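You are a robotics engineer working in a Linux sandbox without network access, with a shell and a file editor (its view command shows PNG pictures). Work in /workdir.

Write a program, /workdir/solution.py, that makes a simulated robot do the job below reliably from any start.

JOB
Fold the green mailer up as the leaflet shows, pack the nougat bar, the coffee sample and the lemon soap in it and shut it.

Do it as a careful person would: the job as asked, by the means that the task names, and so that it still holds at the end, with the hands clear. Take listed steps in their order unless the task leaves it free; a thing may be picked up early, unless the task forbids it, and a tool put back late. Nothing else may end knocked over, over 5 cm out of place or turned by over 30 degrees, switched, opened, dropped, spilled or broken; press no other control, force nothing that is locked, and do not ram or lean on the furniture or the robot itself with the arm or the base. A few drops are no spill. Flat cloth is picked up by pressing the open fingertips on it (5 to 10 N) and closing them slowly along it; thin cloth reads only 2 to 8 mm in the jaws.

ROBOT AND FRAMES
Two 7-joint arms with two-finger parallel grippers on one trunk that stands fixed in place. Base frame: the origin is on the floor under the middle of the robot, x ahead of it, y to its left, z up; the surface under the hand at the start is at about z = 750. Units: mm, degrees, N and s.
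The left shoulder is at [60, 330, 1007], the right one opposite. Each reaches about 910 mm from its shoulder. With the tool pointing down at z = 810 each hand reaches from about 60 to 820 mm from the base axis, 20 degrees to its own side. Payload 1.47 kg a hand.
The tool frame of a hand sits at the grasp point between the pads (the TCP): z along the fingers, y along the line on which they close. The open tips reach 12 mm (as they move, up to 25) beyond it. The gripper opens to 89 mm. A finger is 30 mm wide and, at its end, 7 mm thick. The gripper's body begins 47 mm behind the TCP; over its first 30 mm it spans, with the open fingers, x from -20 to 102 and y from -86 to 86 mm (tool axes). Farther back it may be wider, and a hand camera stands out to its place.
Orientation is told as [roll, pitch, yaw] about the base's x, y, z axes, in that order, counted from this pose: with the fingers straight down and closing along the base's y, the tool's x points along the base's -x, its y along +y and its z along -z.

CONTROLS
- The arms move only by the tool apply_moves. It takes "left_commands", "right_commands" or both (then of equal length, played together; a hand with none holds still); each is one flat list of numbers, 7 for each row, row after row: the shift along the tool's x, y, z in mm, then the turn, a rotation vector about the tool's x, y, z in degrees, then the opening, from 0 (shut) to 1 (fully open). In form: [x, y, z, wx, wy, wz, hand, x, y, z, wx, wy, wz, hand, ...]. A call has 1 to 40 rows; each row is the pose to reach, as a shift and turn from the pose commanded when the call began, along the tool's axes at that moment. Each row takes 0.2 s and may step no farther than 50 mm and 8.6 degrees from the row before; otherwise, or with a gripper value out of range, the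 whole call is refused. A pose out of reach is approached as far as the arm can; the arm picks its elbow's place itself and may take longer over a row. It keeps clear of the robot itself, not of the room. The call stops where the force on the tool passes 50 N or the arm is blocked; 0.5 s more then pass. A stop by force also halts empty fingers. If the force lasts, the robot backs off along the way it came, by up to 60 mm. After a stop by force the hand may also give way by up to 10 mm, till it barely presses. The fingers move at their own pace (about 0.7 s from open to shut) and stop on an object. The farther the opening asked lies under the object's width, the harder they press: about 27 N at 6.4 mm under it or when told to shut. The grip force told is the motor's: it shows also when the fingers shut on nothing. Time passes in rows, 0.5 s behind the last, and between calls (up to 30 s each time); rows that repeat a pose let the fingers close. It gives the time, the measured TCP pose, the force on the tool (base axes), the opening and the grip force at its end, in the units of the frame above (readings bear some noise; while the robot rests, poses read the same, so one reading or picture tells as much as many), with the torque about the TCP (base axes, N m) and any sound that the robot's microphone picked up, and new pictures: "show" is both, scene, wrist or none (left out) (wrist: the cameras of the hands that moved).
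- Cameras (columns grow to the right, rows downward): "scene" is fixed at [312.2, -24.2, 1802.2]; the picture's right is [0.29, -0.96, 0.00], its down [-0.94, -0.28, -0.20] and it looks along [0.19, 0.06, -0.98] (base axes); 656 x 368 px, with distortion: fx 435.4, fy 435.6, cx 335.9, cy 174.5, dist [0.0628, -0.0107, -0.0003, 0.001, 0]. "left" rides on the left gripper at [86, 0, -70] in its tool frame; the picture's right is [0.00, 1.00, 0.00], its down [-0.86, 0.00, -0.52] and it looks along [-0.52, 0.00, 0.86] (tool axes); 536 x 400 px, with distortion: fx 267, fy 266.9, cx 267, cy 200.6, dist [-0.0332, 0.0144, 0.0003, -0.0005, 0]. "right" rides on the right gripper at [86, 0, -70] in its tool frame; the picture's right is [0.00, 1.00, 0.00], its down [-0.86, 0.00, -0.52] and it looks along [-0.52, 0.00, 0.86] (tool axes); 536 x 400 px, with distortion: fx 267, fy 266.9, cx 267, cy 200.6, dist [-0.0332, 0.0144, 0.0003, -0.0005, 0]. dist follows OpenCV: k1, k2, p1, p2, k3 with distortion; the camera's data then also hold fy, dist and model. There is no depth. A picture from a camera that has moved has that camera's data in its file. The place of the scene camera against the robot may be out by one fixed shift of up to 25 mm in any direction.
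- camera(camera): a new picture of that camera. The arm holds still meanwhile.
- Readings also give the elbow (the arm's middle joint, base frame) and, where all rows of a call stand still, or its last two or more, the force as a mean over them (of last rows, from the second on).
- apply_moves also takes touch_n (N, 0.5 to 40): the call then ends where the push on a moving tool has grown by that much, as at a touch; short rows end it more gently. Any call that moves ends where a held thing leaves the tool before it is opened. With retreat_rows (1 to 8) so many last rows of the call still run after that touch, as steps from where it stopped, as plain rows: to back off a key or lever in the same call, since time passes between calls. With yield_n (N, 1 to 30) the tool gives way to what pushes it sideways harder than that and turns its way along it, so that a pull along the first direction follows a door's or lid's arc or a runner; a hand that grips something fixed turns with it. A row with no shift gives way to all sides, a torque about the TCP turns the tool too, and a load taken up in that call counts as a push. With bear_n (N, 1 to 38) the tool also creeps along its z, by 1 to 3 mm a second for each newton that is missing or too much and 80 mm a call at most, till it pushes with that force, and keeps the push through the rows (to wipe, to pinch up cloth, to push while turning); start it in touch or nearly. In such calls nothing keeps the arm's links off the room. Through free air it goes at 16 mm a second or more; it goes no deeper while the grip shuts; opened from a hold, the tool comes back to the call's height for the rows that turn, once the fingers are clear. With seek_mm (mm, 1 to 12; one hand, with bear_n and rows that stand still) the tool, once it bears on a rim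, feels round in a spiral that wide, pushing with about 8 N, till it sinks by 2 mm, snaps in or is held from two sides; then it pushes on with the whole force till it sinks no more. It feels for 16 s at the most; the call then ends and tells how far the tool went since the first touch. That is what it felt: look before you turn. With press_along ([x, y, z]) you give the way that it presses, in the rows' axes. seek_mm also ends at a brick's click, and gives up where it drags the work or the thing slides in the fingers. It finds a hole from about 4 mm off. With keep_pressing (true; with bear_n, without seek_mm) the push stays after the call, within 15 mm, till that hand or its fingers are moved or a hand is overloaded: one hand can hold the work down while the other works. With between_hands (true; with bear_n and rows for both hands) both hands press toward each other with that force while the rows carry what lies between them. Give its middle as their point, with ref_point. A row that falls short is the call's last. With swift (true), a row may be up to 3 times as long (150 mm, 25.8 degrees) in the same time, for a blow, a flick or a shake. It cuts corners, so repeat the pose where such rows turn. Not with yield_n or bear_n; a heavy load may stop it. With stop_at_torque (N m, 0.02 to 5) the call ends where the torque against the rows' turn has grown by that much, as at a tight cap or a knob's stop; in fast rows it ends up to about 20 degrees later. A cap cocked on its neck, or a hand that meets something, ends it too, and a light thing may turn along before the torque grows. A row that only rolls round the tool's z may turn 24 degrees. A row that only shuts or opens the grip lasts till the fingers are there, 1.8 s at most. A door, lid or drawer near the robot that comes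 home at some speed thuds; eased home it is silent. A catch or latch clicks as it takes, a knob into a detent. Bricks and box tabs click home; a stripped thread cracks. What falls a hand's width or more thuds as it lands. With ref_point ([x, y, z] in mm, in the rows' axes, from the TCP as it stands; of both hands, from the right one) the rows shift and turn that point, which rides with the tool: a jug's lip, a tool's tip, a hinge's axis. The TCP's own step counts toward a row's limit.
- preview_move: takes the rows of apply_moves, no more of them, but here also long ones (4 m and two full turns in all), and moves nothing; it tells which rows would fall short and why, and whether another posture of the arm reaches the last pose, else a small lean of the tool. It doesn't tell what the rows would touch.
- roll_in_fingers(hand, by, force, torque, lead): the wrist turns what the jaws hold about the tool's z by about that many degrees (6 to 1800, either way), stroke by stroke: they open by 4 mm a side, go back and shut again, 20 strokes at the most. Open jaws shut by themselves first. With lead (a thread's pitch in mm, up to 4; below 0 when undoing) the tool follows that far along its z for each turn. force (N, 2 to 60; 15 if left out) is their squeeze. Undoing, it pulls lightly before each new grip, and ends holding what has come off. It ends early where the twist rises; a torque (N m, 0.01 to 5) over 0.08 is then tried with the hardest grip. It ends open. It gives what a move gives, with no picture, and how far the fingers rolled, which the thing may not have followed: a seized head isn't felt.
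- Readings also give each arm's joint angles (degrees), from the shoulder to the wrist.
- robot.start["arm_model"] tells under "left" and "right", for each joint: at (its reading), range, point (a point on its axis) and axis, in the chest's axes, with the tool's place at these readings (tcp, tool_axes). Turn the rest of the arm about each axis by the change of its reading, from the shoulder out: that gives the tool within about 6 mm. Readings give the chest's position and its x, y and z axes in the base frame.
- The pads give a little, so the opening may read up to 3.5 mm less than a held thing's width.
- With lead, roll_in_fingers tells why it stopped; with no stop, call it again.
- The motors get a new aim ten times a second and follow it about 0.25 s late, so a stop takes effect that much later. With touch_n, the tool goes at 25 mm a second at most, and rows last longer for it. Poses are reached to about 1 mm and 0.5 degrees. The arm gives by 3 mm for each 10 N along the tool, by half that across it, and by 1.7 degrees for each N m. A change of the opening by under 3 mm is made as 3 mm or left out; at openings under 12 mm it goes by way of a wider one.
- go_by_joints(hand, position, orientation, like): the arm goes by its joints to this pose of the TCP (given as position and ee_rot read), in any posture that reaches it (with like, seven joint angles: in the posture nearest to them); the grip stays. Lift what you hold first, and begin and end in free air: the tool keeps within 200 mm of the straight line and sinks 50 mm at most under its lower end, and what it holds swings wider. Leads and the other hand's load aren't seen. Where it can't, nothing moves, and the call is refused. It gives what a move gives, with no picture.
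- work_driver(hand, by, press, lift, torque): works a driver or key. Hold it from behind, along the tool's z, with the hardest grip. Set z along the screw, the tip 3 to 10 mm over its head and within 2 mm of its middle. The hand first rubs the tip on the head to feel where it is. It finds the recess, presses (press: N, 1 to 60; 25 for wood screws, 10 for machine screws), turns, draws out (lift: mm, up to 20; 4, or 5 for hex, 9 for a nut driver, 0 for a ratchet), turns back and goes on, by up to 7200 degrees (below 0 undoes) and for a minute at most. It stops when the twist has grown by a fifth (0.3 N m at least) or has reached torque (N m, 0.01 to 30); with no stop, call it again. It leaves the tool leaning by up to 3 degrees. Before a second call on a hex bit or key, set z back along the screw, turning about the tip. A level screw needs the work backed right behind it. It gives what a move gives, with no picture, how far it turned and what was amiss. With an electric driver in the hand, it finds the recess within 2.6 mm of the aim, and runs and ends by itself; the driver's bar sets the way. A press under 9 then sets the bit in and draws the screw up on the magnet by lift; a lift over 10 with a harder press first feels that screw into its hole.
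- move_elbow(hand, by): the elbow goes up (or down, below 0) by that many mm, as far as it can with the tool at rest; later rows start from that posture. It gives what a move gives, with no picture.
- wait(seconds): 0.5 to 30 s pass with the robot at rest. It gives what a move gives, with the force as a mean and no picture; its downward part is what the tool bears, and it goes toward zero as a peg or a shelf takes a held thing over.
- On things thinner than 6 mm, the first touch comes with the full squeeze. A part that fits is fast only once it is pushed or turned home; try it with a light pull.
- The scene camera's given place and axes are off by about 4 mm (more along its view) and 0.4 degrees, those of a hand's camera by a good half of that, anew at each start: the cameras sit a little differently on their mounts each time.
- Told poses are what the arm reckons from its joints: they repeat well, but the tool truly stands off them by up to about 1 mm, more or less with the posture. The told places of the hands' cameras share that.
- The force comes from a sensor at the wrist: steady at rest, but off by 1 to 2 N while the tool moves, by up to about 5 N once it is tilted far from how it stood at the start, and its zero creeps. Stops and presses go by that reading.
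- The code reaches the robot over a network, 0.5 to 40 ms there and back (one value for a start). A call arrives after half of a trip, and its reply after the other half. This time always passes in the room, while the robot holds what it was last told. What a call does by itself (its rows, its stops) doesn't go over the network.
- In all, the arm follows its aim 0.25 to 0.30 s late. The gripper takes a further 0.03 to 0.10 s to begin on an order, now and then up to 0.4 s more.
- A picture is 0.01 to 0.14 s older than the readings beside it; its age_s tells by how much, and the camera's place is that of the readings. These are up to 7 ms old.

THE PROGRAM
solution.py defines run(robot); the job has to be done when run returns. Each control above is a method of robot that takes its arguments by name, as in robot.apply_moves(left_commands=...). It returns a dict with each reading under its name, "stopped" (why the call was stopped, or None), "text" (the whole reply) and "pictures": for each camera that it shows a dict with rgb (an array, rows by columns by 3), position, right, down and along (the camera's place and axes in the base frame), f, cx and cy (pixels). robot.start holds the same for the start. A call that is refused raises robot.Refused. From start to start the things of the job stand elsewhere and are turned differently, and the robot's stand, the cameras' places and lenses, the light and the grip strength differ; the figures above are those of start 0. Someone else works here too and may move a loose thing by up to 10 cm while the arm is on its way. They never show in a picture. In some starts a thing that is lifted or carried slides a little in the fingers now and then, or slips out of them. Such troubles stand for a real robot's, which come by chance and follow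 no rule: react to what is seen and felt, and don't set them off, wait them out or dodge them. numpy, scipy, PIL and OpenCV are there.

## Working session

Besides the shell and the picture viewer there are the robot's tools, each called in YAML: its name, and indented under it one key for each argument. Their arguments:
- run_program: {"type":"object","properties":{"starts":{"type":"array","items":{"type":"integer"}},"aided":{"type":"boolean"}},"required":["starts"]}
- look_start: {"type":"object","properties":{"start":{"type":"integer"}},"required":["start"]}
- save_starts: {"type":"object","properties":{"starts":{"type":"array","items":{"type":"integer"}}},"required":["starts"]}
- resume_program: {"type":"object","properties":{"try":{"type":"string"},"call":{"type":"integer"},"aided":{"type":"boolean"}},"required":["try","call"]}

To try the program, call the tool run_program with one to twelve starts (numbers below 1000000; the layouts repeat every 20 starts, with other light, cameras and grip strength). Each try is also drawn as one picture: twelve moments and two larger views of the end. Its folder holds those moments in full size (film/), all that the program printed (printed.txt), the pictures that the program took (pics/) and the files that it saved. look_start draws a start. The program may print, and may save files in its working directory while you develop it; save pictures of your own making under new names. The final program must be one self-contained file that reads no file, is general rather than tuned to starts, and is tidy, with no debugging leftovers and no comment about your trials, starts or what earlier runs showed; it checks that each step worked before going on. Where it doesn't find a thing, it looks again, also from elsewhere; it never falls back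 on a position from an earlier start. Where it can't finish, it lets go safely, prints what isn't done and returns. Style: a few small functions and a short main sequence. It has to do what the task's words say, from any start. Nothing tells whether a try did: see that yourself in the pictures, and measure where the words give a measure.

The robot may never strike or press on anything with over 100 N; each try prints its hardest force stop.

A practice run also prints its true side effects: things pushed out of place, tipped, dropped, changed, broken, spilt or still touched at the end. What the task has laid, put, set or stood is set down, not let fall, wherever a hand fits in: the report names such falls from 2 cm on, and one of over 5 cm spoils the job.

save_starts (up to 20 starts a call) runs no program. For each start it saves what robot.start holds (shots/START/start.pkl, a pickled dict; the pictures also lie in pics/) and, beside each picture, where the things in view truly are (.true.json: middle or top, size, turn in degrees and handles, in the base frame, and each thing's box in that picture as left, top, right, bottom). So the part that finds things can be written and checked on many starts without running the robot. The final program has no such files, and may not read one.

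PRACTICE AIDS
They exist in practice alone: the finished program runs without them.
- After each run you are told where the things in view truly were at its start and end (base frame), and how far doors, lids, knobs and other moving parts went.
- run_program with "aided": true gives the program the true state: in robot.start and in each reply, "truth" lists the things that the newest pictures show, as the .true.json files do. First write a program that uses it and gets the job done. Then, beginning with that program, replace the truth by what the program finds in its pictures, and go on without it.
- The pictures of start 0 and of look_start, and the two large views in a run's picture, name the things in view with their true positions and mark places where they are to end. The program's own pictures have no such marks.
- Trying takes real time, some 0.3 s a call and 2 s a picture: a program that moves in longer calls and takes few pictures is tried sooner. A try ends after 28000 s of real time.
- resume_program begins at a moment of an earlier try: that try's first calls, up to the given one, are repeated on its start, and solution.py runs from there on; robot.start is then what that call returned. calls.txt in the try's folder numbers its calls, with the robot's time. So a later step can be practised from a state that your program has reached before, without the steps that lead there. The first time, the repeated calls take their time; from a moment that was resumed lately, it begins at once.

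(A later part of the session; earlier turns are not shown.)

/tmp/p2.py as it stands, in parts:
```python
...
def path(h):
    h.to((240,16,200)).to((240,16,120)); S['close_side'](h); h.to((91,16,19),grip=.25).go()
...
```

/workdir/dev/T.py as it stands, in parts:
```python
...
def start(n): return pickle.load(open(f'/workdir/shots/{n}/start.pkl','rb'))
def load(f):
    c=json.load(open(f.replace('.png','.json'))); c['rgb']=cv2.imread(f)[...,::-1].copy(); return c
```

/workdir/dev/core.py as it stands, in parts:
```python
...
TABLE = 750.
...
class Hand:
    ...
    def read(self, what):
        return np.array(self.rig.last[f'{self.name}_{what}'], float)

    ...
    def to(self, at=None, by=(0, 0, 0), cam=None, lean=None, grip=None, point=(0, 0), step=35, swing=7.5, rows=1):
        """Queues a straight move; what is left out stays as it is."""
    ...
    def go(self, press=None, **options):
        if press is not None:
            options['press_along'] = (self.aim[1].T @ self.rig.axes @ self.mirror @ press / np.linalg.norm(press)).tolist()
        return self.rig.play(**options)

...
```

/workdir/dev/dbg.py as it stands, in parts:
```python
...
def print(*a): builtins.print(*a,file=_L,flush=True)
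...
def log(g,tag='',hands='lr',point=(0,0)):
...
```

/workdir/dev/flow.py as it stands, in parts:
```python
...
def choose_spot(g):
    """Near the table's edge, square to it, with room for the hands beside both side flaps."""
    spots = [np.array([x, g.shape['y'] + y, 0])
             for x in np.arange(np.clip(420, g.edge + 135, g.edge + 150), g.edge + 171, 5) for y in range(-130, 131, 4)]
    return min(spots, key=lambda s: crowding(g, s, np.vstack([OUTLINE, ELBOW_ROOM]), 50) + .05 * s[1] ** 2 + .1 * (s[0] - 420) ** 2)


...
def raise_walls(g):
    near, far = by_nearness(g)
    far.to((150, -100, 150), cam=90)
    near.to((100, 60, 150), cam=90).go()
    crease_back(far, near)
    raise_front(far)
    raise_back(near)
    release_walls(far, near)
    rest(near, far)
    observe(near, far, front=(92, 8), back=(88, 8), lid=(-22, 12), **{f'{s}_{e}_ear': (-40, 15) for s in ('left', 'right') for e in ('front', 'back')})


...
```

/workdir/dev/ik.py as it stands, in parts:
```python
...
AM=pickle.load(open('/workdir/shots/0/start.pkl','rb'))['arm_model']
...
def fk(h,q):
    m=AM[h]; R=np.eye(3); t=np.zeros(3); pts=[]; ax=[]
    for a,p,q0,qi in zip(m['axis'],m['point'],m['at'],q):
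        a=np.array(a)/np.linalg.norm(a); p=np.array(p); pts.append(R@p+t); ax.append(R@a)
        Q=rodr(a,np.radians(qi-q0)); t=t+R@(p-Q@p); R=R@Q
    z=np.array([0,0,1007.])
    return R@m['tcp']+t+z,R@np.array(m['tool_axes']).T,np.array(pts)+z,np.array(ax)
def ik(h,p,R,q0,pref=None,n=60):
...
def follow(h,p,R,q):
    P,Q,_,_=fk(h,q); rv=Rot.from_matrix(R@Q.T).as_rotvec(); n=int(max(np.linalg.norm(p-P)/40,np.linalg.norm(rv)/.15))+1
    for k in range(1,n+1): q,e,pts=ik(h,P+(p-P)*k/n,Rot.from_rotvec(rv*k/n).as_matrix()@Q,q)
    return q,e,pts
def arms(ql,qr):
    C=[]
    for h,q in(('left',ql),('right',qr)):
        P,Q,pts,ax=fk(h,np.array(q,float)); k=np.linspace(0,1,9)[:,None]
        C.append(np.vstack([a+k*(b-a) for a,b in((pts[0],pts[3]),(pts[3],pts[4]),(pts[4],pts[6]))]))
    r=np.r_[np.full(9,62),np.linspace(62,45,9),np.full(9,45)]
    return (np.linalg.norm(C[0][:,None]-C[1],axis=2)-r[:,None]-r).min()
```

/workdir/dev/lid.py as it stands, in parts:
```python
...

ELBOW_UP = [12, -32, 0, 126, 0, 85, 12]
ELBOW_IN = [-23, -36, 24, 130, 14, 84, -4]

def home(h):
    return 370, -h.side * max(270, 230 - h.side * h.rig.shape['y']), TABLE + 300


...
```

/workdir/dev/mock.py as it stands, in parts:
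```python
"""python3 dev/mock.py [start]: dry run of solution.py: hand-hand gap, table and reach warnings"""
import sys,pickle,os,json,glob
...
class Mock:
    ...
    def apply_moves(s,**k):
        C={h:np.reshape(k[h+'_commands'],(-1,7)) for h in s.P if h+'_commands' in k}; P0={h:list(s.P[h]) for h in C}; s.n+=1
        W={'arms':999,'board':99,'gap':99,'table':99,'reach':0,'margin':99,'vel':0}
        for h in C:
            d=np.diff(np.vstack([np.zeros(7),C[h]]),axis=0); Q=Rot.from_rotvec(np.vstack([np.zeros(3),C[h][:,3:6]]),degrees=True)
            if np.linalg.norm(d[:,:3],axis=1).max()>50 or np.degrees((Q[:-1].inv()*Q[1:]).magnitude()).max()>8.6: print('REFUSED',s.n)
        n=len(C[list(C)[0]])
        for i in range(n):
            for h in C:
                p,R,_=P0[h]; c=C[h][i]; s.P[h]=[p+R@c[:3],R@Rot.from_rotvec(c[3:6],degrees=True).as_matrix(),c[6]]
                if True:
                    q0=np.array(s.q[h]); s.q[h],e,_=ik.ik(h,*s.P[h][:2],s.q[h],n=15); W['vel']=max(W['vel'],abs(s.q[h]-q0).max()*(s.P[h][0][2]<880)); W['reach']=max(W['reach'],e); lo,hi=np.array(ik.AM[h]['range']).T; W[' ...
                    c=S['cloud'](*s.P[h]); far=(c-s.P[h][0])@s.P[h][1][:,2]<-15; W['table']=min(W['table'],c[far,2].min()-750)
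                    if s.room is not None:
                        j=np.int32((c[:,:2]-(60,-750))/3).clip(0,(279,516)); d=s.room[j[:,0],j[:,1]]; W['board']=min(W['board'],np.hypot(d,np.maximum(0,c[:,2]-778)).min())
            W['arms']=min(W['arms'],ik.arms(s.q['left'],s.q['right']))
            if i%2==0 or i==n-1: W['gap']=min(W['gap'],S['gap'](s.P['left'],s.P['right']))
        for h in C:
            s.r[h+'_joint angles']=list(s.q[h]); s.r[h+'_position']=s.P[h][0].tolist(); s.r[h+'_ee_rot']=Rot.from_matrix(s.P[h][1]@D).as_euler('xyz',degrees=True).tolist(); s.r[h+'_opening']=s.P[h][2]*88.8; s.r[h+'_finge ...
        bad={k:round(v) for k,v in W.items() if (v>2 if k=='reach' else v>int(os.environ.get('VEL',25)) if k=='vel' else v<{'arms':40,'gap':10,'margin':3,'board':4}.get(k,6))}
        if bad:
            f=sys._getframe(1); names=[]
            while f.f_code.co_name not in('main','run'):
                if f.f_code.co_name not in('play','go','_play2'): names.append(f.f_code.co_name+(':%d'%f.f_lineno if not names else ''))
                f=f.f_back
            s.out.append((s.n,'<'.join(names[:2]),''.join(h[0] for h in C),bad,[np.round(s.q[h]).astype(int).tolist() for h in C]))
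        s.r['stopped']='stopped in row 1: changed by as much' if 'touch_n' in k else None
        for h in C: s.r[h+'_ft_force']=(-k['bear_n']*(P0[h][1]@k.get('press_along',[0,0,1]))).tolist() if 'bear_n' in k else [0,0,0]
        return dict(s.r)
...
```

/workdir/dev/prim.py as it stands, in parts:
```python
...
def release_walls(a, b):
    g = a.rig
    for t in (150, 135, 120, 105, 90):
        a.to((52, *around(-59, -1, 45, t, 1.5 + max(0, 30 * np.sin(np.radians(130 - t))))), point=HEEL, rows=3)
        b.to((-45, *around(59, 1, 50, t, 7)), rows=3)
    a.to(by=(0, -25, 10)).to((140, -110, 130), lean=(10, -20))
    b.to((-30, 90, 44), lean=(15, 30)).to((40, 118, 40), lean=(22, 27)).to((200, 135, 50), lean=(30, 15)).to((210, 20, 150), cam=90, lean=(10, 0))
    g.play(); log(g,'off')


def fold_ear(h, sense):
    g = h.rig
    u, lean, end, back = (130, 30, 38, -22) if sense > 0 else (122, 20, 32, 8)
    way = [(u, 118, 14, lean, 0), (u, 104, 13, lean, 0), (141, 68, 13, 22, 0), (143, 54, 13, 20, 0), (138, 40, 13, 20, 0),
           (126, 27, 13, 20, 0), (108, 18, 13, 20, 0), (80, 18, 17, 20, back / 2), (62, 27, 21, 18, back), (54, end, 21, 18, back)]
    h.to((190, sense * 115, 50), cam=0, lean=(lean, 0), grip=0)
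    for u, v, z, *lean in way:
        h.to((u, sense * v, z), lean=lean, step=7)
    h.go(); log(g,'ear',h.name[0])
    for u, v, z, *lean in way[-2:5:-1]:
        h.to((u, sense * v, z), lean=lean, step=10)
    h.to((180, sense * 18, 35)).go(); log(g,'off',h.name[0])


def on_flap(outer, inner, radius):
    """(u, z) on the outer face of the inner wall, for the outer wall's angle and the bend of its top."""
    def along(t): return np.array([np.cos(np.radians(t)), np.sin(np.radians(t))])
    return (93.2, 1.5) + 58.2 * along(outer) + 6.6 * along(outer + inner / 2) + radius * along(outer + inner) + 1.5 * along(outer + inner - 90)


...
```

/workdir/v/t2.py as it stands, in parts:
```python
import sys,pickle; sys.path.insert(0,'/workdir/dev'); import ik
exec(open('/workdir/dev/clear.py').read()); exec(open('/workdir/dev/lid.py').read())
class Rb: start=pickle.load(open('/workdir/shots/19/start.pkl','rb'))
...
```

```bash
cd /workdir && ls runs/071_start11/film && sed -n 1,22p runs/071_start13/log.txt | cut -c1-200; cat dev/post.py
```

```text
00_0s.png
01_26s.png
02_55s.png
03_86s.png
04_112s.png
05_147s.png
06_194s.png
07_252s.png
08_313s.png
09_414s.png
10_516s.png
11_633s.png
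== 0 begin 0.0
SEE survey 19s n1370 r0.000 at 397 216 24.2 err -0.2 0.2 0.2 sd 0.2 0.3 |
edge 204.0 goal [359.         194.24126026   0.        ]
hold    36s |l 100.0 0.4 2.7 F 1.8 -3.8 11.6 |r 100.4 0.6 2.5 F 0.2 -0.2 5.4 |  BOX 3 -15 1 y3 t0 
drag    43s |l 101.6 0.4 2.9 F 3.3 -1.7 8.7 |r 98.6 2.8 2.4 F -1.3 2.4 7.4 |  BOX -9 12 1 y20 t0 
SEE survey 47s n638 r0.000 at 359 190 -0.5 err 0.2 0.5 0.5 sd 0.2 0.3 |
== 1 raise_walls 55.1
hold    64s |l -0.6 92.4 5.4 F 2.8 -6.0 19.5 |r 150.3 -98.9 150.3 F -0.2 -0.1 -0.6 |  BOX 1 2 2 y-1 t0 
edge    70s |r 25.8 -114.7 -0.4 F 0.4 -2.9 -0.4 |  BOX 1 3 2 y-1 t0 
second  74s |r -24.6 -113.0 1.0 F -0.1 -4.0 -0.6 | bw=4 BOX 1 4 5 y-1 t4 
!! scoop 527 ["ow 8 (row 8: the arm would meet the robot's body; short by 0.0 mm and 2.0 degrees)"]
!! scoop 528 ['ow 2 (row 2: the arm would meet the other arm; short by 2.0 mm and 5.0 degrees)']
flat    77s |r -0.1 -111.0 17.8 F 0.6 -4.8 -0.9 | bw=7 fw=2 BOX 1 5 9 y-1 t7 right hand out of reach, approached as far as the arm can: row 2 (row 2: the arm would meet the other arm; short by 2.0 mm 
!! crease_back 545 ['ow 8 (row 8: the arm would meet the other arm; short by 6.0 mm and 0.0 degrees)']
tilt    79s |l -1.7 116.5 2.4 F 0.8 5.1 20.1 |r 5.5 -84.9 53.3 F 0.1 -7.7 1.2 | bw=21 fw=9 BOX 3 16 23 y0 t21 right hand out of reach, approached as far as the arm can: row 8 (row 8: the arm would mee
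!! crease_back 548 ['ow 5 (row 5: the arm would meet the other arm; short by 7.0 mm and 0.0 degrees)']
down    81s |l -1.8 116.6 2.4 F 0.4 4.9 20.2 |r 24.0 -20.8 111.8 F -0.9 -1.6 -0.6 | bw=53 fw=4 BOX 3 36 50 y0 t54 right hand out of reach, approached as far as the arm can: row 5 (row 5: the arm would
free    82s |l -0.5 92.4 62.4 F 0.2 0.1 0.1 |r 23.3 -33.9 105.6 F -0.6 -0.4 -0.7 | bw=30 fw=2 l=3 BOX 4 61 67 y-1 t39 
!! crease_back 553 ['w 5 (row 5: the arm would meet the other arm; short by 4.0 mm and 0.0 degrees)']
rock    85s |l 39.2 51.9 45.4 F -1.3 7.8 6.9 |r 21.6 -38.4 105.6 F -1.6 -5.5 -0.7 GAP3 | bw=46 fw=14 BOX -17 36 45 y4 t47 left hand out of reach, approached as far as the arm can: row 5 (row 5: the ar
!! crease_back 554 ['w 2 (row 2: the arm would meet the other arm; short by 6.0 mm and 0.0 degrees)']
rock    86s |l 39.2 51.9 45.4 F -1.1 7.8 7.2 |r 21.6 -38.4 105.7 F -1.5 -5.6 -0.7 GAP3 | bw=46 fw=14 BOX -17 36 45 y4 t47 left hand out of reach, approached as far as the arm can: row 2 (row 2: the ar
"""posture study: python3 dev/post.py"""
import sys,pickle,os
sys.path.insert(0,'/workdir/dev')
import numpy as np, ik
os.chdir('/tmp'); S={}; exec(open('/workdir/solution.py').read(),S)
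S['look']=S['log']=S['tabs']=S['print']=S['wait']=lambda *a:0
class Rb: start=pickle.load(open('/workdir/shots/19/start.pkl','rb'))
def rows(fn,hand,x,y,first):
    g=S['Rig'](Rb); g.shape.update(x=x,y=y,heading=0); h=getattr(g,hand); out=[]
    def play(**k):
        out.extend(h.rows); h.aim=h.rows[-1][:2]; h.grip=h.rows[-1][2]; h.rows=[]; h.unsure=False
    g.play=play; first(h); h.go(); out[:]=out[-1:]; fn(h); return out
def track(hand,R,q):
    lo,hi=np.array(ik.AM[hand]['range']).T; E=0; M=99; V=0; Z=1e9; Q=[]
    for p,A,_ in R:
        q2,e,pts=ik.ik(hand,p,A,q,n=15); V=max(V,abs(q2-q).max()); q=q2; E=max(E,e); M=min(M,np.minimum(q-lo,hi-q).min()); Z=min(Z,pts[3,2]); Q.append(q)
    return E,M,V,Z,np.array(Q)
def family(hand,p,A,q,step=12):
    lo,hi=np.array(ik.AM[hand]['range']).T; q=ik.follow(hand,p,A,q)[0]; out=[q]
    for sg in(1,-1):
        c=q.copy(); prev=None; L=[]
        for i in range(400):
            P,Q,pts,ax=ik.fk(hand,c); n=np.linalg.svd(np.vstack([np.cross(ax,P-pts).T/300,ax.T]))[2][-1]
            n=n*(np.sign(n@prev) if prev is not None else sg*np.sign(n[2])); prev=n
            c2=c+3*n
            if (c2<lo).any() or (c2>hi).any(): break
            c=ik.ik(hand,p,A,c2)[0]
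            if i%step==step-1: L.append(c)
        out=out+L if sg>0 else L[::-1]+out
    return out
if __name__=='__main__':
  for x,y in((355,30),(490,0),(355,-190)):
    R=rows(S['close_side'],'right',x,y,lambda h:h.to((240,16,120),cam=90,lean=(0,0)))
    print(x,y)
    for q in family('right',*R[0][:2],S['EASY'])[:16]:
        E,M,V,Z,Q=track('right',R,q); print(np.round(q).astype(int),ik.fk('right',q)[2][3].round(),'err %.0f margin %.0f vel %.0f z %.0f'%(E,M,V,Z),np.round(Q[-1]).astype(int))
```

```bash
cd /workdir && python3 - <<'E'
import sys; sys.path.insert(0,'dev')
import ik,numpy as np
np.set_printoptions(suppress=True,precision=0)
for q in ([0,0,0,0,0,0,0],[0,0,0,90,0,90,0],[12,-32,0,126,0,85,12],[6.7,-42.9,10.6,150.8,3.2,53.1,14.5]):
    P,Q,pts,ax=ik.fk('left',np.array(q,float)); print(q,P,pts.tolist().__len__()); print(pts)
print(ik.AM['left']['range'])
E
head -40 runs/071_start13/calls.txt | cut -c1-200 | tail -22
```

```text
[0, 0, 0, 0, 0, 0, 0] [ -41.  330. 1889.] 7
[[  60.  330. 1007.]
 [  60.  330. 1007.]
 [  60.  330. 1300.]
 [ 112.  330. 1300.]
 [  35.  330. 1643.]
 [  35.  330. 1643.]
 [ -41.  330. 1739.]]
[0, 0, 0, 90, 0, 90, 0] [ 531.  330. 1131.] 7
[[  60.  330. 1007.]
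 [  60.  330. 1007.]
 [  60.  330. 1300.]
 [ 112.  330. 1300.]
 [ 455.  330. 1377.]
 [ 455.  330. 1377.]
 [ 531.  330. 1280.]]
[12, -32, 0, 126, 0, 85, 12] [ 370.  264. 1091.] 7
[[  60.  330. 1007.]
 [  60.  330. 1007.]
 [ -92.  362. 1256.]
 [ -48.  353. 1283.]
 [ 291.  281. 1337.]
 [ 291.  281. 1337.]
 [ 367.  265. 1241.]]
[6.7, -42.9, 10.6, 150.8, 3.2, 53.1, 14.5] [ 388.  235. 1013.] 7
[[  60.  330. 1007.]
 [  60.  330. 1007.]
 [-138.  353. 1222.]
 [-102.  339. 1257.]
 [ 238.  256. 1222.]
 [ 238.  256. 1222.]
 [ 339.  237. 1155.]]
[[-175.0, 175.0], [-116.0, 118.0], [-175.0, 175.0], [-3.0, 181.0], [-175.0, 175.0], [-95.0, 178.0], [-175.0, 175.0]]
19 46.6 s camera
20 46.7 s camera
21 50.5 s apply_moves
22 52.6 s go_by_joints
23 55.1 s go_by_joints
24 58.6 s apply_moves
25 60.6 s apply_moves
26 62.0 s apply_moves
27 63.8 s apply_moves
28 66.0 s apply_moves
29 67.6 s apply_moves
30 68.8 s apply_moves
31 69.9 s apply_moves
32 72.0 s apply_moves
33 73.8 s apply_moves
34 75.9 s apply_moves
35 76.8 s apply_moves
36 79.0 s apply_moves
37 80.6 s apply_moves
38 81.9 s apply_moves
39 85.1 s apply_moves
40 86.1 s apply_moves
```

View /workdir/runs/071_start11/film/11_633s.png

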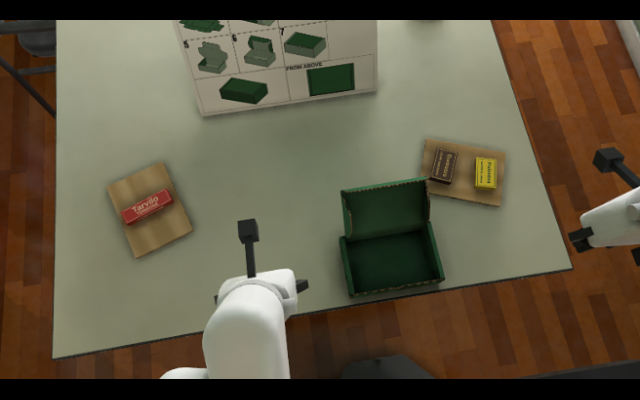

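```bash
cd /workdir && python3 - <<'E'
s=open('dev/ik.py').read()
s=s[:s.index('def arms')]+'''def links(h,q):
    P,Q,pts,ax=fk(h,np.array(q,float)); k=np.linspace(0,1,9)[:,None]
    bend=pts[3]+(pts[4]-pts[3])-ax[4]*((pts[4]-pts[3])@ax[4])
    L=[(pts[0]-(0,0,267),pts[0],65),(pts[0],pts[2],62),(pts[2],pts[3],62),(pts[3],bend,58),(bend,pts[4],48),(pts[4],pts[6],48),(pts[6],P-Q[:,2]*100,42)]
    return np.vstack([a+k*(b-a) for a,b,_ in L]),np.repeat([r for *_,r in L],9),pts
def arms(ql,qr):
    (A,r,pa),(B,_,pb)=links('left',ql),links('right',qr)
    own=min((np.linalg.norm(C[:14,None]-C[40:],axis=2)-r[:14,None]-r[40:]).min() for C in(A,B))
    return (np.linalg.norm(A[:,None]-B,axis=2)-r[:,None]-r).min(),own,min(pa[2,0],pb[2,0])
'''
open('dev/ik.py','w').write(s)
s=open('dev/mock.py').read()
s=s.replace("W['arms']=min(W['arms'],ik.arms(s.q['left'],s.q['right']))","for kk,x in zip(('arms','own','back'),ik.arms(s.q['left'],s.q['right'])): W[kk]=min(W[kk],x)")
s=s.replace("W={'arms':999,","W={'arms':999,'own':999,'back':999,")
s=s.replace("v<{'arms':40,","v<{'arms':int(os.environ.get('ARMS',45)),'own':40,'back':-102,")
open('dev/mock.py','w').write(s)
E
N=60 VEL=999 ARMS=70 python3 dev/mock.py -v 13 | cut -c1-190 | head -50
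```

```text
== 13 calls 223 at 394 215 24 [355 193] [400 60]
 18 lift_edge:521<scoop r {'arms': 70} [[52, 43, 29, 93, -25, 64, 97]]
 19 scoop:527<crease_back r {'arms': 19} [[67, 39, 21, 98, -44, 65, 117]]
 20 scoop:528<crease_back r {'arms': 19} [[76, 35, 14, 110, -68, 60, 137]]
 21 crease_back:545<raise_walls r {'arms': 33} [[61, 19, 10, 112, -64, 52, 113]]
 22 crease_back:548<raise_walls r {'arms': 68} [[73, 27, 14, 122, -70, 56, 140]]
 60 rest:696<raise_walls lr {'back': -104} [[-1, -29, -18, 125, 1, 86, -17], [51, -62, -28, 146, -28, 71, 36]]
 66 fold_ear:619<fold_ears l {'own': 12, 'back': -129, 'margin': 0} [[-36, -13, 34, 163, 45, 40, 49]]
 70 fold_ear:619<fold_ears l {'arms': 69} [[-20, -10, 39, 163, 100, 16, 13]]
 75 hold:498<hold_floor l {'back': -109} [[1, -10, 15, 163, 29, 26, 80]]
 83 fold_ear:619<fold_ears r {'arms': 69} [[82, 27, -24, 130, 5, -1, 147]]
 96 close_side:650<fold_side r {'margin': 0} [[37, 6, 10, 149, 175, 27, -115]]
 97 close_side:650<fold_side r {'back': -123, 'margin': 0} [[142, 53, -74, 148, 175, 37, -54]]
 98 close_side:650<fold_side r {'back': -124, 'margin': 0} [[129, 48, -62, 125, 153, 6, -50]]
 99 close_side:650<fold_side r {'arms': 35} [[90, 45, -18, 95, 140, -40, -71]]
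 100 close_side:651<fold_side r {'arms': 37} [[91, 45, -19, 97, 140, -39, -70]]
 101 lock:80<fold_side r {'arms': 45} [[91, 46, -19, 97, 140, -38, -70]]
 102 fold_side:947<right_side r {'arms': 26} [[100, 15, -21, 117, 136, -50, -71]]
 105 rest:696<right_side l {'back': -105} [[-14, -27, -8, 125, 6, 86, 69]]
 111 lift_edge:515<crease_side l {'back': -118} [[36, -10, -59, 160, -20, 27, -102]]
 119 observe:809<fold_side l {'back': -111} [[-10, -33, 2, 146, 1, 67, 67]]
 123 close_side:650<fold_side l {'own': 31} [[-5, -23, 6, 176, 121, 32, -101]]
 124 close_side:650<fold_side l {'own': 35, 'margin': 1} [[-34, -22, 61, 165, 174, 8, -143]]
 125 close_side:651<fold_side l {'margin': 1} [[-35, -22, 60, 166, 173, 9, -143]]
 126 lock:80<fold_side l {'margin': 0} [[-39, -21, 63, 166, 175, 11, -146]]
 127 fold_side:947<left_side l {'back': -165, 'margin': 1} [[23, -57, -13, 167, 147, -35, -146]]
 128 rest:696<fold_side l {'back': -158} [[37, -49, -30, 135, 146, -54, -160]]
 133 hold_wall:705<fold_lid r {'back': -105} [[-53, -37, 119, 132, -30, 18, 103]]
 146 rest:696<fold_lid r {'back': -159} [[16, -51, -1, 146, -6, 66, 17]]
 147 hold_wall:705<fold_lid l {'own': 38, 'back': -137} [[-47, -39, 95, 173, -9, -23, 68]]
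 165 rest:696<fold_lid r {'back': -134} [[38, -57, -14, 148, -24, 67, -57]]
 166 leave_wall:711<lw l {'own': 38} [[16, -33, 8, 164, -7, 30, 29]]
 167 rest:696<fold_lid l {'back': -163} [[15, -52, -3, 146, -7, 66, 14]]
 172 pick:1025<pack l {'board': 0} [[-20, 35, -9, 103, 7, 43, -51]]
 173 pick:1027<pack l {'board': 0} [[-20, 35, -9, 103, 7, 43, -51]]
 174 carry:1036<pack l {'board': 0} [[10, 3, 28, 134, -2, 43, -50]]
 179 rest:696<pack l {'margin': 2} [[6, -33, 1, 131, 0, 82, -173]]
 183 pick:1025<pack r {'board': 0} [[12, 19, 13, 130, -8, 31, -91]]
 184 pick:1027<pack r {'board': 0} [[12, 18, 13, 130, -8, 32, -91]]
 185 carry:1036<pack r {'board': 0} [[19, 15, 29, 121, -10, 47, -126]]
 190 rest:696<pack r {'margin': 3} [[4, -32, 5, 131, 3, 82, -172]]
 194 pick:1025<pack r {'board': 0} [[41, 6, -18, 149, 5, 25, -112]]
 195 pick:1027<pack r {'board': 0} [[41, 5, -18, 149, 4, 26, -111]]
 196 carry:1036<pack r {'board': 0} [[56, 21, -6, 109, 3, 50, -131]]
```

```bash
cd /workdir && python3 - <<'E'
import sys; sys.path.insert(0,'dev')
import ik,numpy as np
np.set_printoptions(suppress=True,precision=0)
from scipy.spatial.transform import Rotation as Rot
R=Rot.from_euler('xyz',[0,0,180],degrees=True).as_matrix()@np.diag([-1.,1,-1])
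for like in([12,-32,0,126,0,85,12],[-23,-36,24,130,14,84,-4]):
  for h,s in(('left',1),('right',-1)):
    for p in([370,270,1050],[440,270,1030],[440,420,1030]):
        q,e,pts=ik.follow(h,np.array(p,float)*[1,s,1],R,like); print(h,p,q,pts[2],pts[3])
E
python3 - <<'E'
import sys,pickle; sys.path.insert(0,'/workdir/dev')
import ik,numpy as np
print([[round(ik.fk(h,np.array(pickle.load(open(f'/workdir/shots/{n}/start.pkl','rb'))[h+'_joint angles']))[2][2,0]) for h in('left','right')] for n in range(20)])
print(ik.AM['left']['axis'],ik.AM['right']['axis'],ik.AM['left']['at'],ik.AM['right']['at'])
E
```

```text
left [370, 270, 1050] [ 12. -32.  -1. 133.  -0.  79.  11.] [ -92.  362. 1255.] [ -49.  353. 1283.]
left [440, 270, 1030] [ 11. -18.  -2. 125.  -1.  73.  10.] [ -30.  348. 1285.] [  19.  340. 1302.]
left [440, 420, 1030] [  6. -18. -17. 124.  -5.  73.  -9.] [ -30.  339. 1286.] [  20.  349. 1301.]
right [370, 270, 1050] [ 12. -32.  -1. 133.  -0.  79.  11.] [ -92. -362. 1255.] [ -49. -353. 1283.]
right [440, 270, 1030] [ 11. -18.  -2. 125.  -1.  73.  10.] [ -30. -348. 1285.] [  19. -340. 1302.]
right [440, 420, 1030] [  6. -18. -17. 124.  -5.  73.  -9.] [ -29. -339. 1286.] [  20. -349. 1301.]
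left [370, 270, 1050] [-22. -36.  25. 132.  14.  82.  -4.] [-100.  264. 1243.] [ -56.  258. 1271.]
left [440, 270, 1030] [-26. -21.  30. 125.  11.  74.  -1.] [ -36.  283. 1280.] [  14.  278. 1296.]
left [440, 420, 1030] [-31. -18.  16. 124.   5.  73. -18.] [ -16.  284. 1286.] [  32.  296. 1301.]
right [370, 270, 1050] [-22. -36.  25. 132.  14.  82.  -4.] [-100. -264. 1243.] [ -56. -258. 1272.]
right [440, 270, 1030] [-26. -21.  30. 125.  11.  74.  -1.] [ -36. -283. 1280.] [  14. -278. 1296.]
right [440, 420, 1030] [-31. -18.  16. 124.   5.  73. -18.] [ -16. -284. 1286.] [  32. -296. 1301.]
[[-1, 25], [23, 6], [27, 17], [3, 28], [-9, 30], [12, 0], [8, 40], [7, 0], [-3, 14], [-15, 38], [19, -20], [-52, 48], [-35, 50], [1, 97], [20, 47], [42, -44], [11, 36], [-5, -4], [-10, 4], [40, 37]]
[[0.0, 0.0, -1.0], [0.6366, 0.7712, 0.0], [0.2086, -0.1722, -0.9627], [0.4323, 0.8992, -0.0672], [-0.8683, 0.4352, 0.2383], [0.4482, 0.8939, 0.0006], [0.0001, -0.0007, 1.0]] [[0.0, 0.0, 1.0], [-0.9789, 0.2045, 0.0], [-0.1193, -0.5711, 0.8121], [-0.5666, 0.7109, 0.4167], [0.7448, 0.6581, -0.1101], [-0.6622, 0.7493, -0.0002], [0.0012, 0.0008, -1.0]] [39.54, -15.7, -14.38, 119.04, -4.0, 76.24, -153.49] [78.2, -35.7, -45.57, 123.65, -24.8, 83.6, -138.52]
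```

```bash
cd /workdir && python3 - <<'E'
s=open('dev/lid.py').read()
s=s.replace("ELBOW_UP = [12, -32, 0, 126, 0, 85, 12]\nELBOW_IN = [-23, -36, 24, 130, 14, 84, -4]","ELBOW_UP = [11, -18, -2, 124, -1, 74, 10]\nELBOW_IN = [-26, -21, 30, 124, 11, 75, -1]")
s=s.replace("return 370, -h.side * max(270, 230 - h.side * h.rig.shape['y']), TABLE + 300","return 440, -h.side * max(270, 230 - h.side * h.rig.shape['y']), TABLE + 290")
open('dev/lid.py','w').write(s)
s=open('dev/flow.py').read()
s=s.replace("for x in np.arange(np.clip(420, g.edge + 135, g.edge + 150), g.edge + 171, 5) for y in range(-130, 131, 4)]","for x in g.edge + np.arange(135, 151, 5) for y in range(-130, 131, 4)]")
s=s.replace("ELBOW_ROOM]), 50)","ELBOW_ROOM]), 35)")
open('dev/flow.py','w').write(s)
s=open('dev/mock.py').read()
s=s.replace("'back':-102","'back':-112")
open('dev/mock.py','w').write(s)
E
dev/M; N=14 VEL=999 python3 dev/mock.py $(seq 0 19) | cut -c1-150
```

```text
== 0 calls 223 at 429 37 -35 [405 -1] [400 0]
 59 release_walls:608<raise_walls lr {'own': 39}
 102 fold_side:947<right_side r {'reach': 20, 'margin': 0}
 127 fold_side:947<left_side l {'reach': 20, 'margin': 0}
== 1 calls 223 at 402 -1 -0 [355 1] [400 0]
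 10 raise_walls:917 lr {'back': -113}
 11 hold:498<crease_back l {'back': -113}
 59 release_walls:608<raise_walls lr {'own': 26, 'margin': 3}
 60 rest:696<raise_walls lr {'own': 35}
 66 fold_ear:619<fold_ears l {'own': 12, 'back': -165, 'margin': 0}
 79 fold_ear:619<fold_ears r {'own': 13, 'back': -164, 'margin': 0}
 97 close_side:650<fold_side r {'own': 36}
 122 close_side:650<fold_side l {'own': 36}
 133 hold_wall:705<fold_lid r {'back': -127}
== 2 calls 223 at 397 13 1 [350 15] [400 0]
 59 release_walls:608<raise_walls lr {'own': 31}
 60 rest:696<raise_walls lr {'own': 37}
 66 fold_ear:619<fold_ears l {'own': 14, 'back': -193, 'margin': 0}
 79 fold_ear:619<fold_ears r {'own': 13, 'back': -161, 'margin': 0}
 97 close_side:650<fold_side r {'own': 37}
 122 close_side:650<fold_side l {'own': 30}
 133 hold_wall:705<fold_lid r {'back': -124}
== 3 calls 223 at 472 59 -5 [440 49] [400 0]
 99 close_side:650<fold_side r {'arms': 39, 'margin': 0}
 101 lock:80<fold_side r {'arms': 45, 'margin': 1}
 102 fold_side:947<right_side r {'arms': 45, 'margin': 1}
 127 fold_side:947<left_side l {'reach': 18, 'margin': 1}
== 4 calls 223 at 493 72 34 [440 30] [400 0]
 99 close_side:650<fold_side r {'arms': 44, 'margin': 0}
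== 5 calls 223 at 373 -45 17 [357 12] [400 0]
 59 release_walls:608<raise_walls lr {'own': 29}
 60 rest:696<raise_walls lr {'own': 38}
 66 fold_ear:619<fold_ears l {'own': 16, 'back': -194, 'margin': 1}
 79 fold_ear:619<fold_ears r {'own': 15, 'back': -129, 'margin': 1}
 96 close_side:650<fold_side r {'board': 1}
 122 close_side:650<fold_side l {'own': 32}
 133 hold_wall:705<fold_lid r {'back': -121}
== 6 calls 223 at 420 24 7 [405 2] [400 0]
 59 release_walls:608<raise_walls lr {'own': 39}
 102 fold_side:947<right_side r {'reach': 20, 'margin': 0}
 127 fold_side:947<left_side l {'reach': 20, 'margin': 0}
== 7 calls 223 at 428 -50 -1 [405 -44] [400 0]
 79 fold_ear:619<fold_ears r {'own': 37}
 96 close_side:650<fold_side r {'board': 4}
 121 close_side:650<fold_side l {'board': 2}
== 8 calls 223 at 415 30 14 [405 0] [400 0]
 59 release_walls:608<raise_walls lr {'own': 39}
 102 fold_side:947<right_side r {'reach': 20, 'margin': 0}
 127 fold_side:947<left_side l {'reach': 20, 'margin': 0}
== 9 calls 223 at 446 31 20 [400 37] [400 0]
 66 fold_ear:619<fold_ears l {'own': 35}
 99 close_side:650<fold_side r {'arms': 43, 'margin': 0}
== 10 calls 227 at 367 -90 -6 [355 -0] [400 0]
 14 raise_walls:917 lr {'back': -114}
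 15 hold:498<crease_back r {'back': -114}
 63 release_walls:608<raise_walls lr {'own': 25, 'margin': 2}
 64 rest:696<raise_walls lr {'own': 35}
 70 fold_ear:619<fold_ears l {'own': 12, 'back': -164, 'margin': 0}
 83 fold_ear:619<fold_ears r {'own': 12, 'back': -164, 'margin': 0}
 101 close_side:650<fold_side r {'own': 36}
 126 close_side:650<fold_side l {'own': 36}
 137 hold_wall:705<fold_lid l {'back': -127}
== 11 calls 227 at 528 61 -11 [490 123] [425 0]
 131 fold_side:947<left_side l {'reach': 14, 'margin': 1}
== 12 calls 227 at 515 155 20 [490 57] [425 0]
 103 close_side:650<fold_side r {'arms': 37, 'margin': 0}
 105 lock:80<fold_side r {'arms': 42, 'margin': 1}
 106 fold_side:947<right_side r {'arms': 42, 'margin': 1}
== 13 calls 223 at 394 215 24 [355 173] [400 60]
 19 scoop:527<crease_back r {'arms': 34}
 66 fold_ear:619<fold_ears l {'own': 12, 'back': -138, 'margin': 0}
 97 close_side:650<fold_side r {'back': -119, 'margin': 0}
 102 fold_side:947<right_side r {'arms': 32}
 111 lift_edge:515<crease_side l {'back': -118}
 119 observe:809<fold_side l {'back': -112}
 123 close_side:650<fold_side l {'own': 30}
 127 fold_side:947<left_side l {'back': -158, 'margin': 2}
 128 rest:696<fold_side l {'back': -145}
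 147 hold_wall:705<fold_lid l {'own': 39, 'back': -113}
 166 leave_wall:711<lw l {'own': 39}
 167 rest:696<fold_lid l {'back': -113}
== 14 calls 223 at 477 41 20 [440 -1] [400 0]
== 15 calls 235 at 402 -49 111 [340 1] [400 0]
 7 drag:887<place_blank lr {'back': -119}
 22 raise_walls:917 lr {'back': -122}
 23 hold:498<crease_back l {'back': -122}
 71 release_walls:608<raise_walls lr {'own': 21, 'margin': 2}
 72 rest:696<raise_walls lr {'own': 32}
 78 fold_ear:619<fold_ears l {'own': 13, 'back': -214, 'margin': 0}
 91 fold_ear:619<fold_ears r {'own': 14, 'back': -214, 'margin': 0}
 98 lift_edge:515<crease_side r {'back': -147}
 106 observe:809<fold_side r {'back': -125}
 108 close_side:650<fold_side r {'own': 38}
 127 lift_edge:521<crease_side l {'own': 39}
 133 close_side:650<fold_side l {'own': 38}
 145 hold_wall:705<fold_lid r {'back': -134}
== 16 calls 223 at 387 19 5 [355 1] [400 0]
 10 raise_walls:917 lr {'back': -113}
 11 hold:498<crease_back l {'back': -113}
 59 release_walls:608<raise_walls lr {'own': 25, 'margin': 3}
 60 rest:696<raise_walls lr {'own': 35}
 66 fold_ear:619<fold_ears l {'own': 12, 'back': -165, 'margin': 0}
 79 fold_ear:619<fold_ears r {'own': 13, 'back': -164, 'margin': 0}
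 97 close_side:650<fold_side r {'own': 36}
 122 close_side:650<fold_side l {'own': 36}
 133 hold_wall:705<fold_lid r {'back': -127}
== 17 calls 223 at 426 76 -20 [405 126] [400 0]
 66 fold_ear:619<fold_ears l {'own': 33}
 96 close_side:650<fold_side r {'board': 1}
 101 lock:80<fold_side r {'arms': 30}
 102 fold_side:947<right_side r {'arms': 29}
== 18 calls 223 at 383 72 7 [355 18] [400 0]
 59 release_walls:608<raise_walls lr {'own': 33}
 60 rest:696<raise_walls lr {'own': 39}
 66 fold_ear:619<fold_ears l {'own': 19, 'back': -186, 'margin': 1}
 79 fold_ear:619<fold_ears r {'own': 18, 'back': -152, 'margin': 1}
 122 close_side:650<fold_side l {'own': 33}
 133 hold_wall:705<fold_lid r {'back': -121}
== 19 calls 223 at 432 8 6 [405 -10] [400 0]
 79 fold_ear:619<fold_ears r {'own': 39}
```

```bash
cd /workdir && python3 - <<'E'
import pickle,numpy as np
B=pickle.load(open('v/boards.pkl','rb'))
def span(n,x,hw=45):
    L,R=1e3,-1e3
    for P in B[n][1]:
        P=np.array(P); k=np.linspace(0,1,100)[:,None]; Q=np.vstack([a+k*(b-a) for a,b in zip(P,np.roll(P,-1,0))]); Q=Q[abs(Q[:,0]-x)<hw]
        if not len(Q): continue
        if P[:,1].mean()>0: L=min(L,Q[:,1].min())
        else: R=max(R,Q[:,1].max())
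    return f'{min(L,999):4.0f}/{max(R,-999):4.0f}'
for n in range(20): print(f'{n:2d}',B[n][0],*[span(n,x) for x in(355,380,405,430,455,490)],sep='  ')
E
```

```text
 0  255   364/-999   324/-999   324/-999   324/-999   325/-999   332/-272
 1  205   999/-999   999/-999   274/-999   250/-190   226/-190   196/-190
 2  205   309/-271   277/-242   253/-212   253/-182   253/-162   256/-162
 3  305   999/-999   999/-999   999/-999   344/-262   333/-225   317/-173
 4  305   999/-999   999/-999   999/-999   999/-293   999/-257   999/-204
 5  205   999/-274   999/-272   335/-270   322/-269   308/-269   290/-269
 6  255   999/-999   999/-999   999/-999   999/-999   418/-382   277/-253
 7  255   246/-346   246/-346   246/-346   254/-348   265/-351   281/-356
 8  255   999/-999   999/-999   999/-999   999/-999   276/-999   272/-321
 9  255   999/-303   999/-279   999/-254   999/-231   999/-214   395/-214
10  205   999/-341   298/-327   284/-312   271/-298   258/-286   241/-286
11  355   999/-999   999/-999   999/-999   999/-999   999/-999   479/-192
12  355   999/-999   999/-999   999/-999   452/-999   400/-999   382/-999
13  205   999/-111   999/ -93   999/ -75   533/ -57   524/ -54   509/ -54
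14  305   999/-999   340/-999   340/-999   340/-999   340/-999   340/-312
15  205   999/-274   255/-260   246/-245   237/-235   228/-235   215/-235
16  205   999/-999   371/-999   325/-999   277/-280   269/-265   269/-243
17  255   999/-163   999/-163   999/-163   999/-163   427/-164   369/-165
18  205   999/-999   999/-999   999/-999   476/-154   389/-154   307/-154
19  255   999/-999   999/-300   280/-296   280/-291   280/-287   281/-281
```

```bash
cd /workdir && python3 - <<'E'
s=open('dev/prim.py').read()
old=s[s.index('def fold_ear'):s.index('def on_flap')]
new='''def fold_ear(h, sense):
    """Sweeps the front (-1) or back (1) ear round till it nearly lies on its wall, as it springs back by half."""
    g = h.rig
    u, lean, end, back = (130, 30, 38, -22) if sense > 0 else (122, 0, 32, 8)
    h.to((u + 50 * (sense > 0), sense * 118, 70), cam=0, lean=(lean, 0), grip=0)
    for u, v, z, *lean in ((u, 118, 13, lean, 0), (u, 104, 13, lean, 0), (141, 68, 13, 10 + lean / 2, 0), (143, 54, 13, 20, 0), (138, 40, 13, 20, 0),
                           (126, 27, 13, 20, 0), (108, 18, 13, 20, 0), (80, 18, 17, 20, back / 2), (62, 27, 21, 18, back), (54, end, 21, 18, back)):
        h.to((u, sense * v, z), lean=lean, step=7 if v < 118 else 15)
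    h.go(); log(g,'ear',h.name[0])
    h.to((64, sense * 29, 21), step=10).to((130, sense * 27, 18), lean=(20, back / 2), step=10).to((165, sense * 27, 70)).go(); log(g,'off',h.name[0])


'''
s=s.replace(old,new)
s=s.replace("a.to(by=(0, -25, 10)).to((140, -110, 130), lean=(10, -20))","a.to(by=(0, -25, 10)).to((60, -100, 90), lean=(0, -20)).to((110, -60, 150), lean=(10, 0))")
open('dev/prim.py','w').write(s)
s=open('dev/flow.py').read()
s=s.replace("far.to((150, -100, 150), cam=90)","far.to((130, -60, 150), cam=90)")
open('dev/flow.py','w').write(s)
E
dev/M; N=14 VEL=999 python3 dev/mock.py 1 5 15 13 17 7 12 19| cut -c1-150
```

```text
== 1 calls 221 at 402 -1 -0 [355 1] [400 0]
 95 close_side:648<fold_side r {'own': 36}
 120 close_side:648<fold_side l {'own': 36}
 131 hold_wall:703<fold_lid r {'back': -127}
== 5 calls 221 at 373 -45 17 [357 12] [400 0]
 71 observe:807<fold_ears l {'back': -118}
 94 close_side:648<fold_side r {'board': 1}
 120 close_side:648<fold_side l {'own': 32}
 131 hold_wall:703<fold_lid r {'back': -121}
== 15 calls 233 at 402 -49 111 [340 1] [400 0]
 7 drag:885<place_blank lr {'back': -119}
 78 fold_ear:619<fold_ears l {'back': -116}
 83 observe:807<fold_ears l {'back': -125}
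 90 fold_ear:619<fold_ears r {'back': -114}
 95 observe:807<fold_ears r {'back': -124}
 106 close_side:648<fold_side r {'own': 38}
 125 lift_edge:521<crease_side l {'own': 39}
 131 close_side:648<fold_side l {'own': 38}
 143 hold_wall:703<fold_lid r {'back': -134}
== 13 calls 221 at 394 215 24 [355 173] [400 60]
 19 scoop:527<crease_back r {'arms': 34}
 66 fold_ear:619<fold_ears l {'own': 12, 'back': -199, 'margin': 0}
 71 observe:807<fold_ears l {'back': -129}
 95 close_side:648<fold_side r {'back': -119, 'margin': 0}
 100 fold_side:945<right_side r {'arms': 32}
 109 lift_edge:515<crease_side l {'back': -118}
 117 observe:807<fold_side l {'back': -112}
 121 close_side:648<fold_side l {'own': 30}
 125 fold_side:945<left_side l {'back': -158, 'margin': 2}
 126 rest:694<fold_side l {'back': -145}
 145 hold_wall:703<fold_lid l {'own': 39, 'back': -113}
 164 leave_wall:709<lw l {'own': 39}
 165 rest:694<fold_lid l {'back': -113}
== 17 calls 221 at 426 76 -20 [405 126] [400 0]
 66 fold_ear:619<fold_ears l {'own': 38, 'back': -121}
 94 close_side:648<fold_side r {'board': 1}
 99 lock:80<fold_side r {'arms': 30}
 100 fold_side:945<right_side r {'arms': 29}
== 7 calls 221 at 428 -50 -1 [405 -44] [400 0]
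 94 close_side:648<fold_side r {'board': 4}
 119 close_side:648<fold_side l {'board': 2}
== 12 calls 225 at 515 155 20 [490 57] [425 0]
 101 close_side:648<fold_side r {'arms': 37, 'margin': 0}
 103 lock:80<fold_side r {'arms': 42, 'margin': 1}
 104 fold_side:945<right_side r {'arms': 42, 'margin': 1}
== 19 calls 221 at 432 8 6 [405 -10] [400 0]
```

```bash
cd /workdir && python3 - <<'E'
s=open('dev/mock.py').read()
s=s.replace("        bad={k:round(v)","        s.W={k:(max if k in('reach','vel') else min)(v,getattr(s,'W',W)[k]) for k,v in W.items()}\n        bad={k:round(v)")
s=s.replace("while f.f_code.co_name not in('main','run'):","while f and f.f_code.co_name not in('main','run'):")
open('dev/mock.py','w').write(s)
E
cat > dev/study.py <<'E'
import sys; sys.path.insert(0,'/workdir/dev')
from mock import *
S['gap']=lambda *a:99
def rig(x,y,heading=0):
    m=Mock(19); m.note=''; g=S['Rig'](m); g.shape.update(x=x,y=y,heading=heading); g.edge=x-150
    for h in g.hands: S['ease'](h)
    return m,g
def rep(m):
    W=m.W; del m.W; return 'a%3.0f o%3.0f b%4.0f r%2.0f m%2.0f v%2.0f'%tuple(W[k] for k in('arms','own','back','reach','margin','vel'))
def swivel(k): return [11-37*k,-18,-2+32*k,124,-1+12*k,74,10-11*k]
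def pmap(f,A):
    import multiprocessing as mp
    with mp.Pool(2) as p: return p.map(f,A)
E
cat > /tmp/s1.py <<'E'
exec(open('/workdir/dev/study.py').read())
def f(a):
    x,y=a; o=f'{x} {y:4d}'
    for k in(-1,0,.5,1,1.5):
        m,g=rig(x,y); S['hold_floor'](g.left); h=g.right; S['ease'](h,swivel(k)); rep(m)
        h.to((240, 16, 200)).to((240, 16, 120),cam=90); S['close_side'](h); h.to((91,16,14),grip=.25).go()
        h.to(by=(0, 0, 10), grip=.35, step=4).to(by=(0, -10, 70)).go()
        o+=' | '+rep(m)
    return o
print('\n'.join(pmap(f,[(x,y) for x in(350,405,490) for y in(-175,-120,-60,0,60,120,175)])))
E
python3 /tmp/s1.py
```

```text
350 -175 | a 72 o-15 b-162 r34 m 0 v77 | a 71 o 37 b -91 r 0 m 0 v23 | a 71 o 30 b -90 r 0 m 0 v23 | a 71 o 26 b -90 r 0 m 1 v13 | a 69 o 23 b -89 r 0 m 2 v14
350 -120 | a 72 o-28 b-118 r26 m 0 v74 | a 72 o 13 b-116 r 0 m 0 v14 | a 69 o 30 b -94 r 0 m 0 v35 | a 69 o 27 b -86 r 0 m 0 v19 | a 69 o 24 b -80 r 0 m 0 v11
350  -60 | a 72 o-27 b-100 r 0 m 0 v22 | a 72 o  9 b -94 r 0 m 0 v16 | a 66 o 30 b -98 r 0 m 0 v39 | a 66 o 25 b -97 r 0 m 0 v32 | a 66 o 20 b -92 r 0 m 0 v17
350    0 | a 75 o-25 b -71 r 8 m 0 v16 | a 75 o  6 b -81 r 7 m 0 v20 | a 54 o 37 b -91 r 0 m 0 v55 | a 54 o 34 b -98 r 0 m 0 v39 | a 54 o 31 b-101 r 0 m 1 v24
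350   60 | a 94 o 17 b -34 r42 m 0 v21 | a 97 o 33 b -59 r49 m 1 v32 | a 39 o 51 b -74 r 0 m 0 v70 | a 39 o 50 b -89 r 0 m 0 v38 | a 39 o 48 b-100 r 0 m 0 v22
350  120 | a116 o 33 b -16 r79 m 0 v25 | a 48 o 59 b-121 r 0 m 0 v98 | a 48 o 64 b-121 r 0 m 0 v61 | a 48 o 67 b-122 r 0 m 0 v43 | a 48 o 64 b-121 r 0 m 0 v23
350  175 | a139 o 47 b -13 r115 m 0 v32 | a 33 o 66 b-133 r 0 m 0 v65 | a 33 o 66 b-133 r 0 m 0 v84 | a 33 o 66 b-133 r 0 m 0 v99 | a 33 o 66 b-133 r 0 m 0 v113
405 -175 | a 72 o 26 b -99 r 0 m 3 v29 | a 72 o 58 b -40 r 0 m 1 v49 | a 72 o 57 b -40 r 0 m 0 v38 | a 72 o 56 b -40 r 0 m 1 v25 | a 72 o 55 b -40 r 0 m 3 v16
405 -120 | a 72 o 28 b -52 r 0 m 4 v22 | a 70 o 57 b -43 r 0 m 0 v50 | a 70 o 56 b -41 r 0 m 0 v43 | a 70 o 56 b -36 r 0 m 0 v36 | a 70 o 55 b -36 r 0 m 0 v18
405  -60 | a 72 o 25 b -32 r 0 m 4 v12 | a 63 o 56 b -41 r 0 m 0 v97 | a 63 o 55 b -43 r 0 m 0 v72 | a 63 o 54 b -44 r 0 m 0 v52 | a 63 o 53 b -42 r 0 m 0 v34
405    0 | a 72 o 36 b -15 r 0 m 0 v14 | a 52 o 62 b -32 r 0 m 0 v61 | a 52 o 61 b -38 r 0 m 0 v90 | a 52 o 60 b -43 r 0 m 0 v110 | a 52 o 59 b -47 r 0 m 0 v127
405   60 | a 82 o 51 b -11 r23 m 0 v17 | a 37 o 73 b -29 r 0 m 0 v40 | a 37 o 73 b -35 r 0 m 0 v42 | a 37 o 73 b -39 r 0 m 0 v57 | a 37 o 72 b -45 r 0 m 0 v57
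405  120 | a104 o 69 b  -8 r63 m 0 v29 | a 24 o 86 b -27 r 0 m 0 v31 | a 24 o 88 b -33 r 0 m 0 v35 | a 24 o 89 b -38 r 0 m 0 v35 | a 24 o 89 b -42 r 0 m 0 v35
405  175 | a 20 o 91 b -15 r 0 m 0 v43 | a 19 o 91 b -26 r 0 m 0 v44 | a 19 o 91 b -32 r 0 m 0 v55 | a 19 o 91 b -37 r 0 m 0 v44 | a 19 o 91 b -40 r 0 m 0 v55
490 -175 | a 72 o 95 b -14 r 0 m 0 v20 | a 72 o 96 b  -8 r 0 m 0 v40 | a 72 o 96 b  -4 r 0 m 0 v43 | a 72 o 97 b   1 r 0 m 0 v45 | a 72 o 99 b   8 r 0 m 1 v43
490 -120 | a 72 o 94 b -11 r 0 m 2 v15 | a 72 o 95 b -13 r 0 m 0 v30 | a 72 o 96 b -12 r 0 m 2 v42 | a 72 o 96 b  -9 r 0 m 0 v42 | a 72 o 97 b  -4 r 0 m 0 v45
490  -60 | a 62 o 93 b  -2 r 0 m 0 v17 | a 61 o 94 b -11 r 0 m 0 v33 | a 61 o 95 b -13 r 0 m 0 v37 | a 61 o 95 b -14 r 0 m 0 v39 | a 62 o 98 b -12 r 0 m 0 v39
490    0 | a 49 o 97 b   0 r 0 m 0 v19 | a 49 o 99 b -12 r 0 m 0 v26 | a 49 o100 b -16 r 0 m 0 v34 | a 49 o101 b -19 r 0 m 0 v34 | a 49 o105 b -20 r 0 m 0 v34
490   60 | a 36 o107 b   4 r 0 m 1 v21 | a 36 o109 b -10 r 0 m 1 v21 | a 36 o110 b -14 r 0 m 0 v25 | a 36 o112 b -18 r 0 m 0 v25 | a 72 o 83 b -20 r 0 m25 v11
490  120 | a 22 o121 b   0 r 0 m 0 v24 | a 22 o122 b -15 r 0 m 0 v25 | a 22 o120 b -19 r 0 m 0 v26 | a 55 o102 b -24 r 0 m16 v17 | a 53 o 96 b -26 r 0 m30 v13
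490  175 | a 12 o129 b   0 r 0 m 0 v26 | a 12 o128 b -15 r 0 m 0 v32 | a 37 o117 b -20 r 0 m14 v22 | a 36 o106 b -25 r 0 m34 v13 | a 30 o109 b -27 r 0 m36 v26
```

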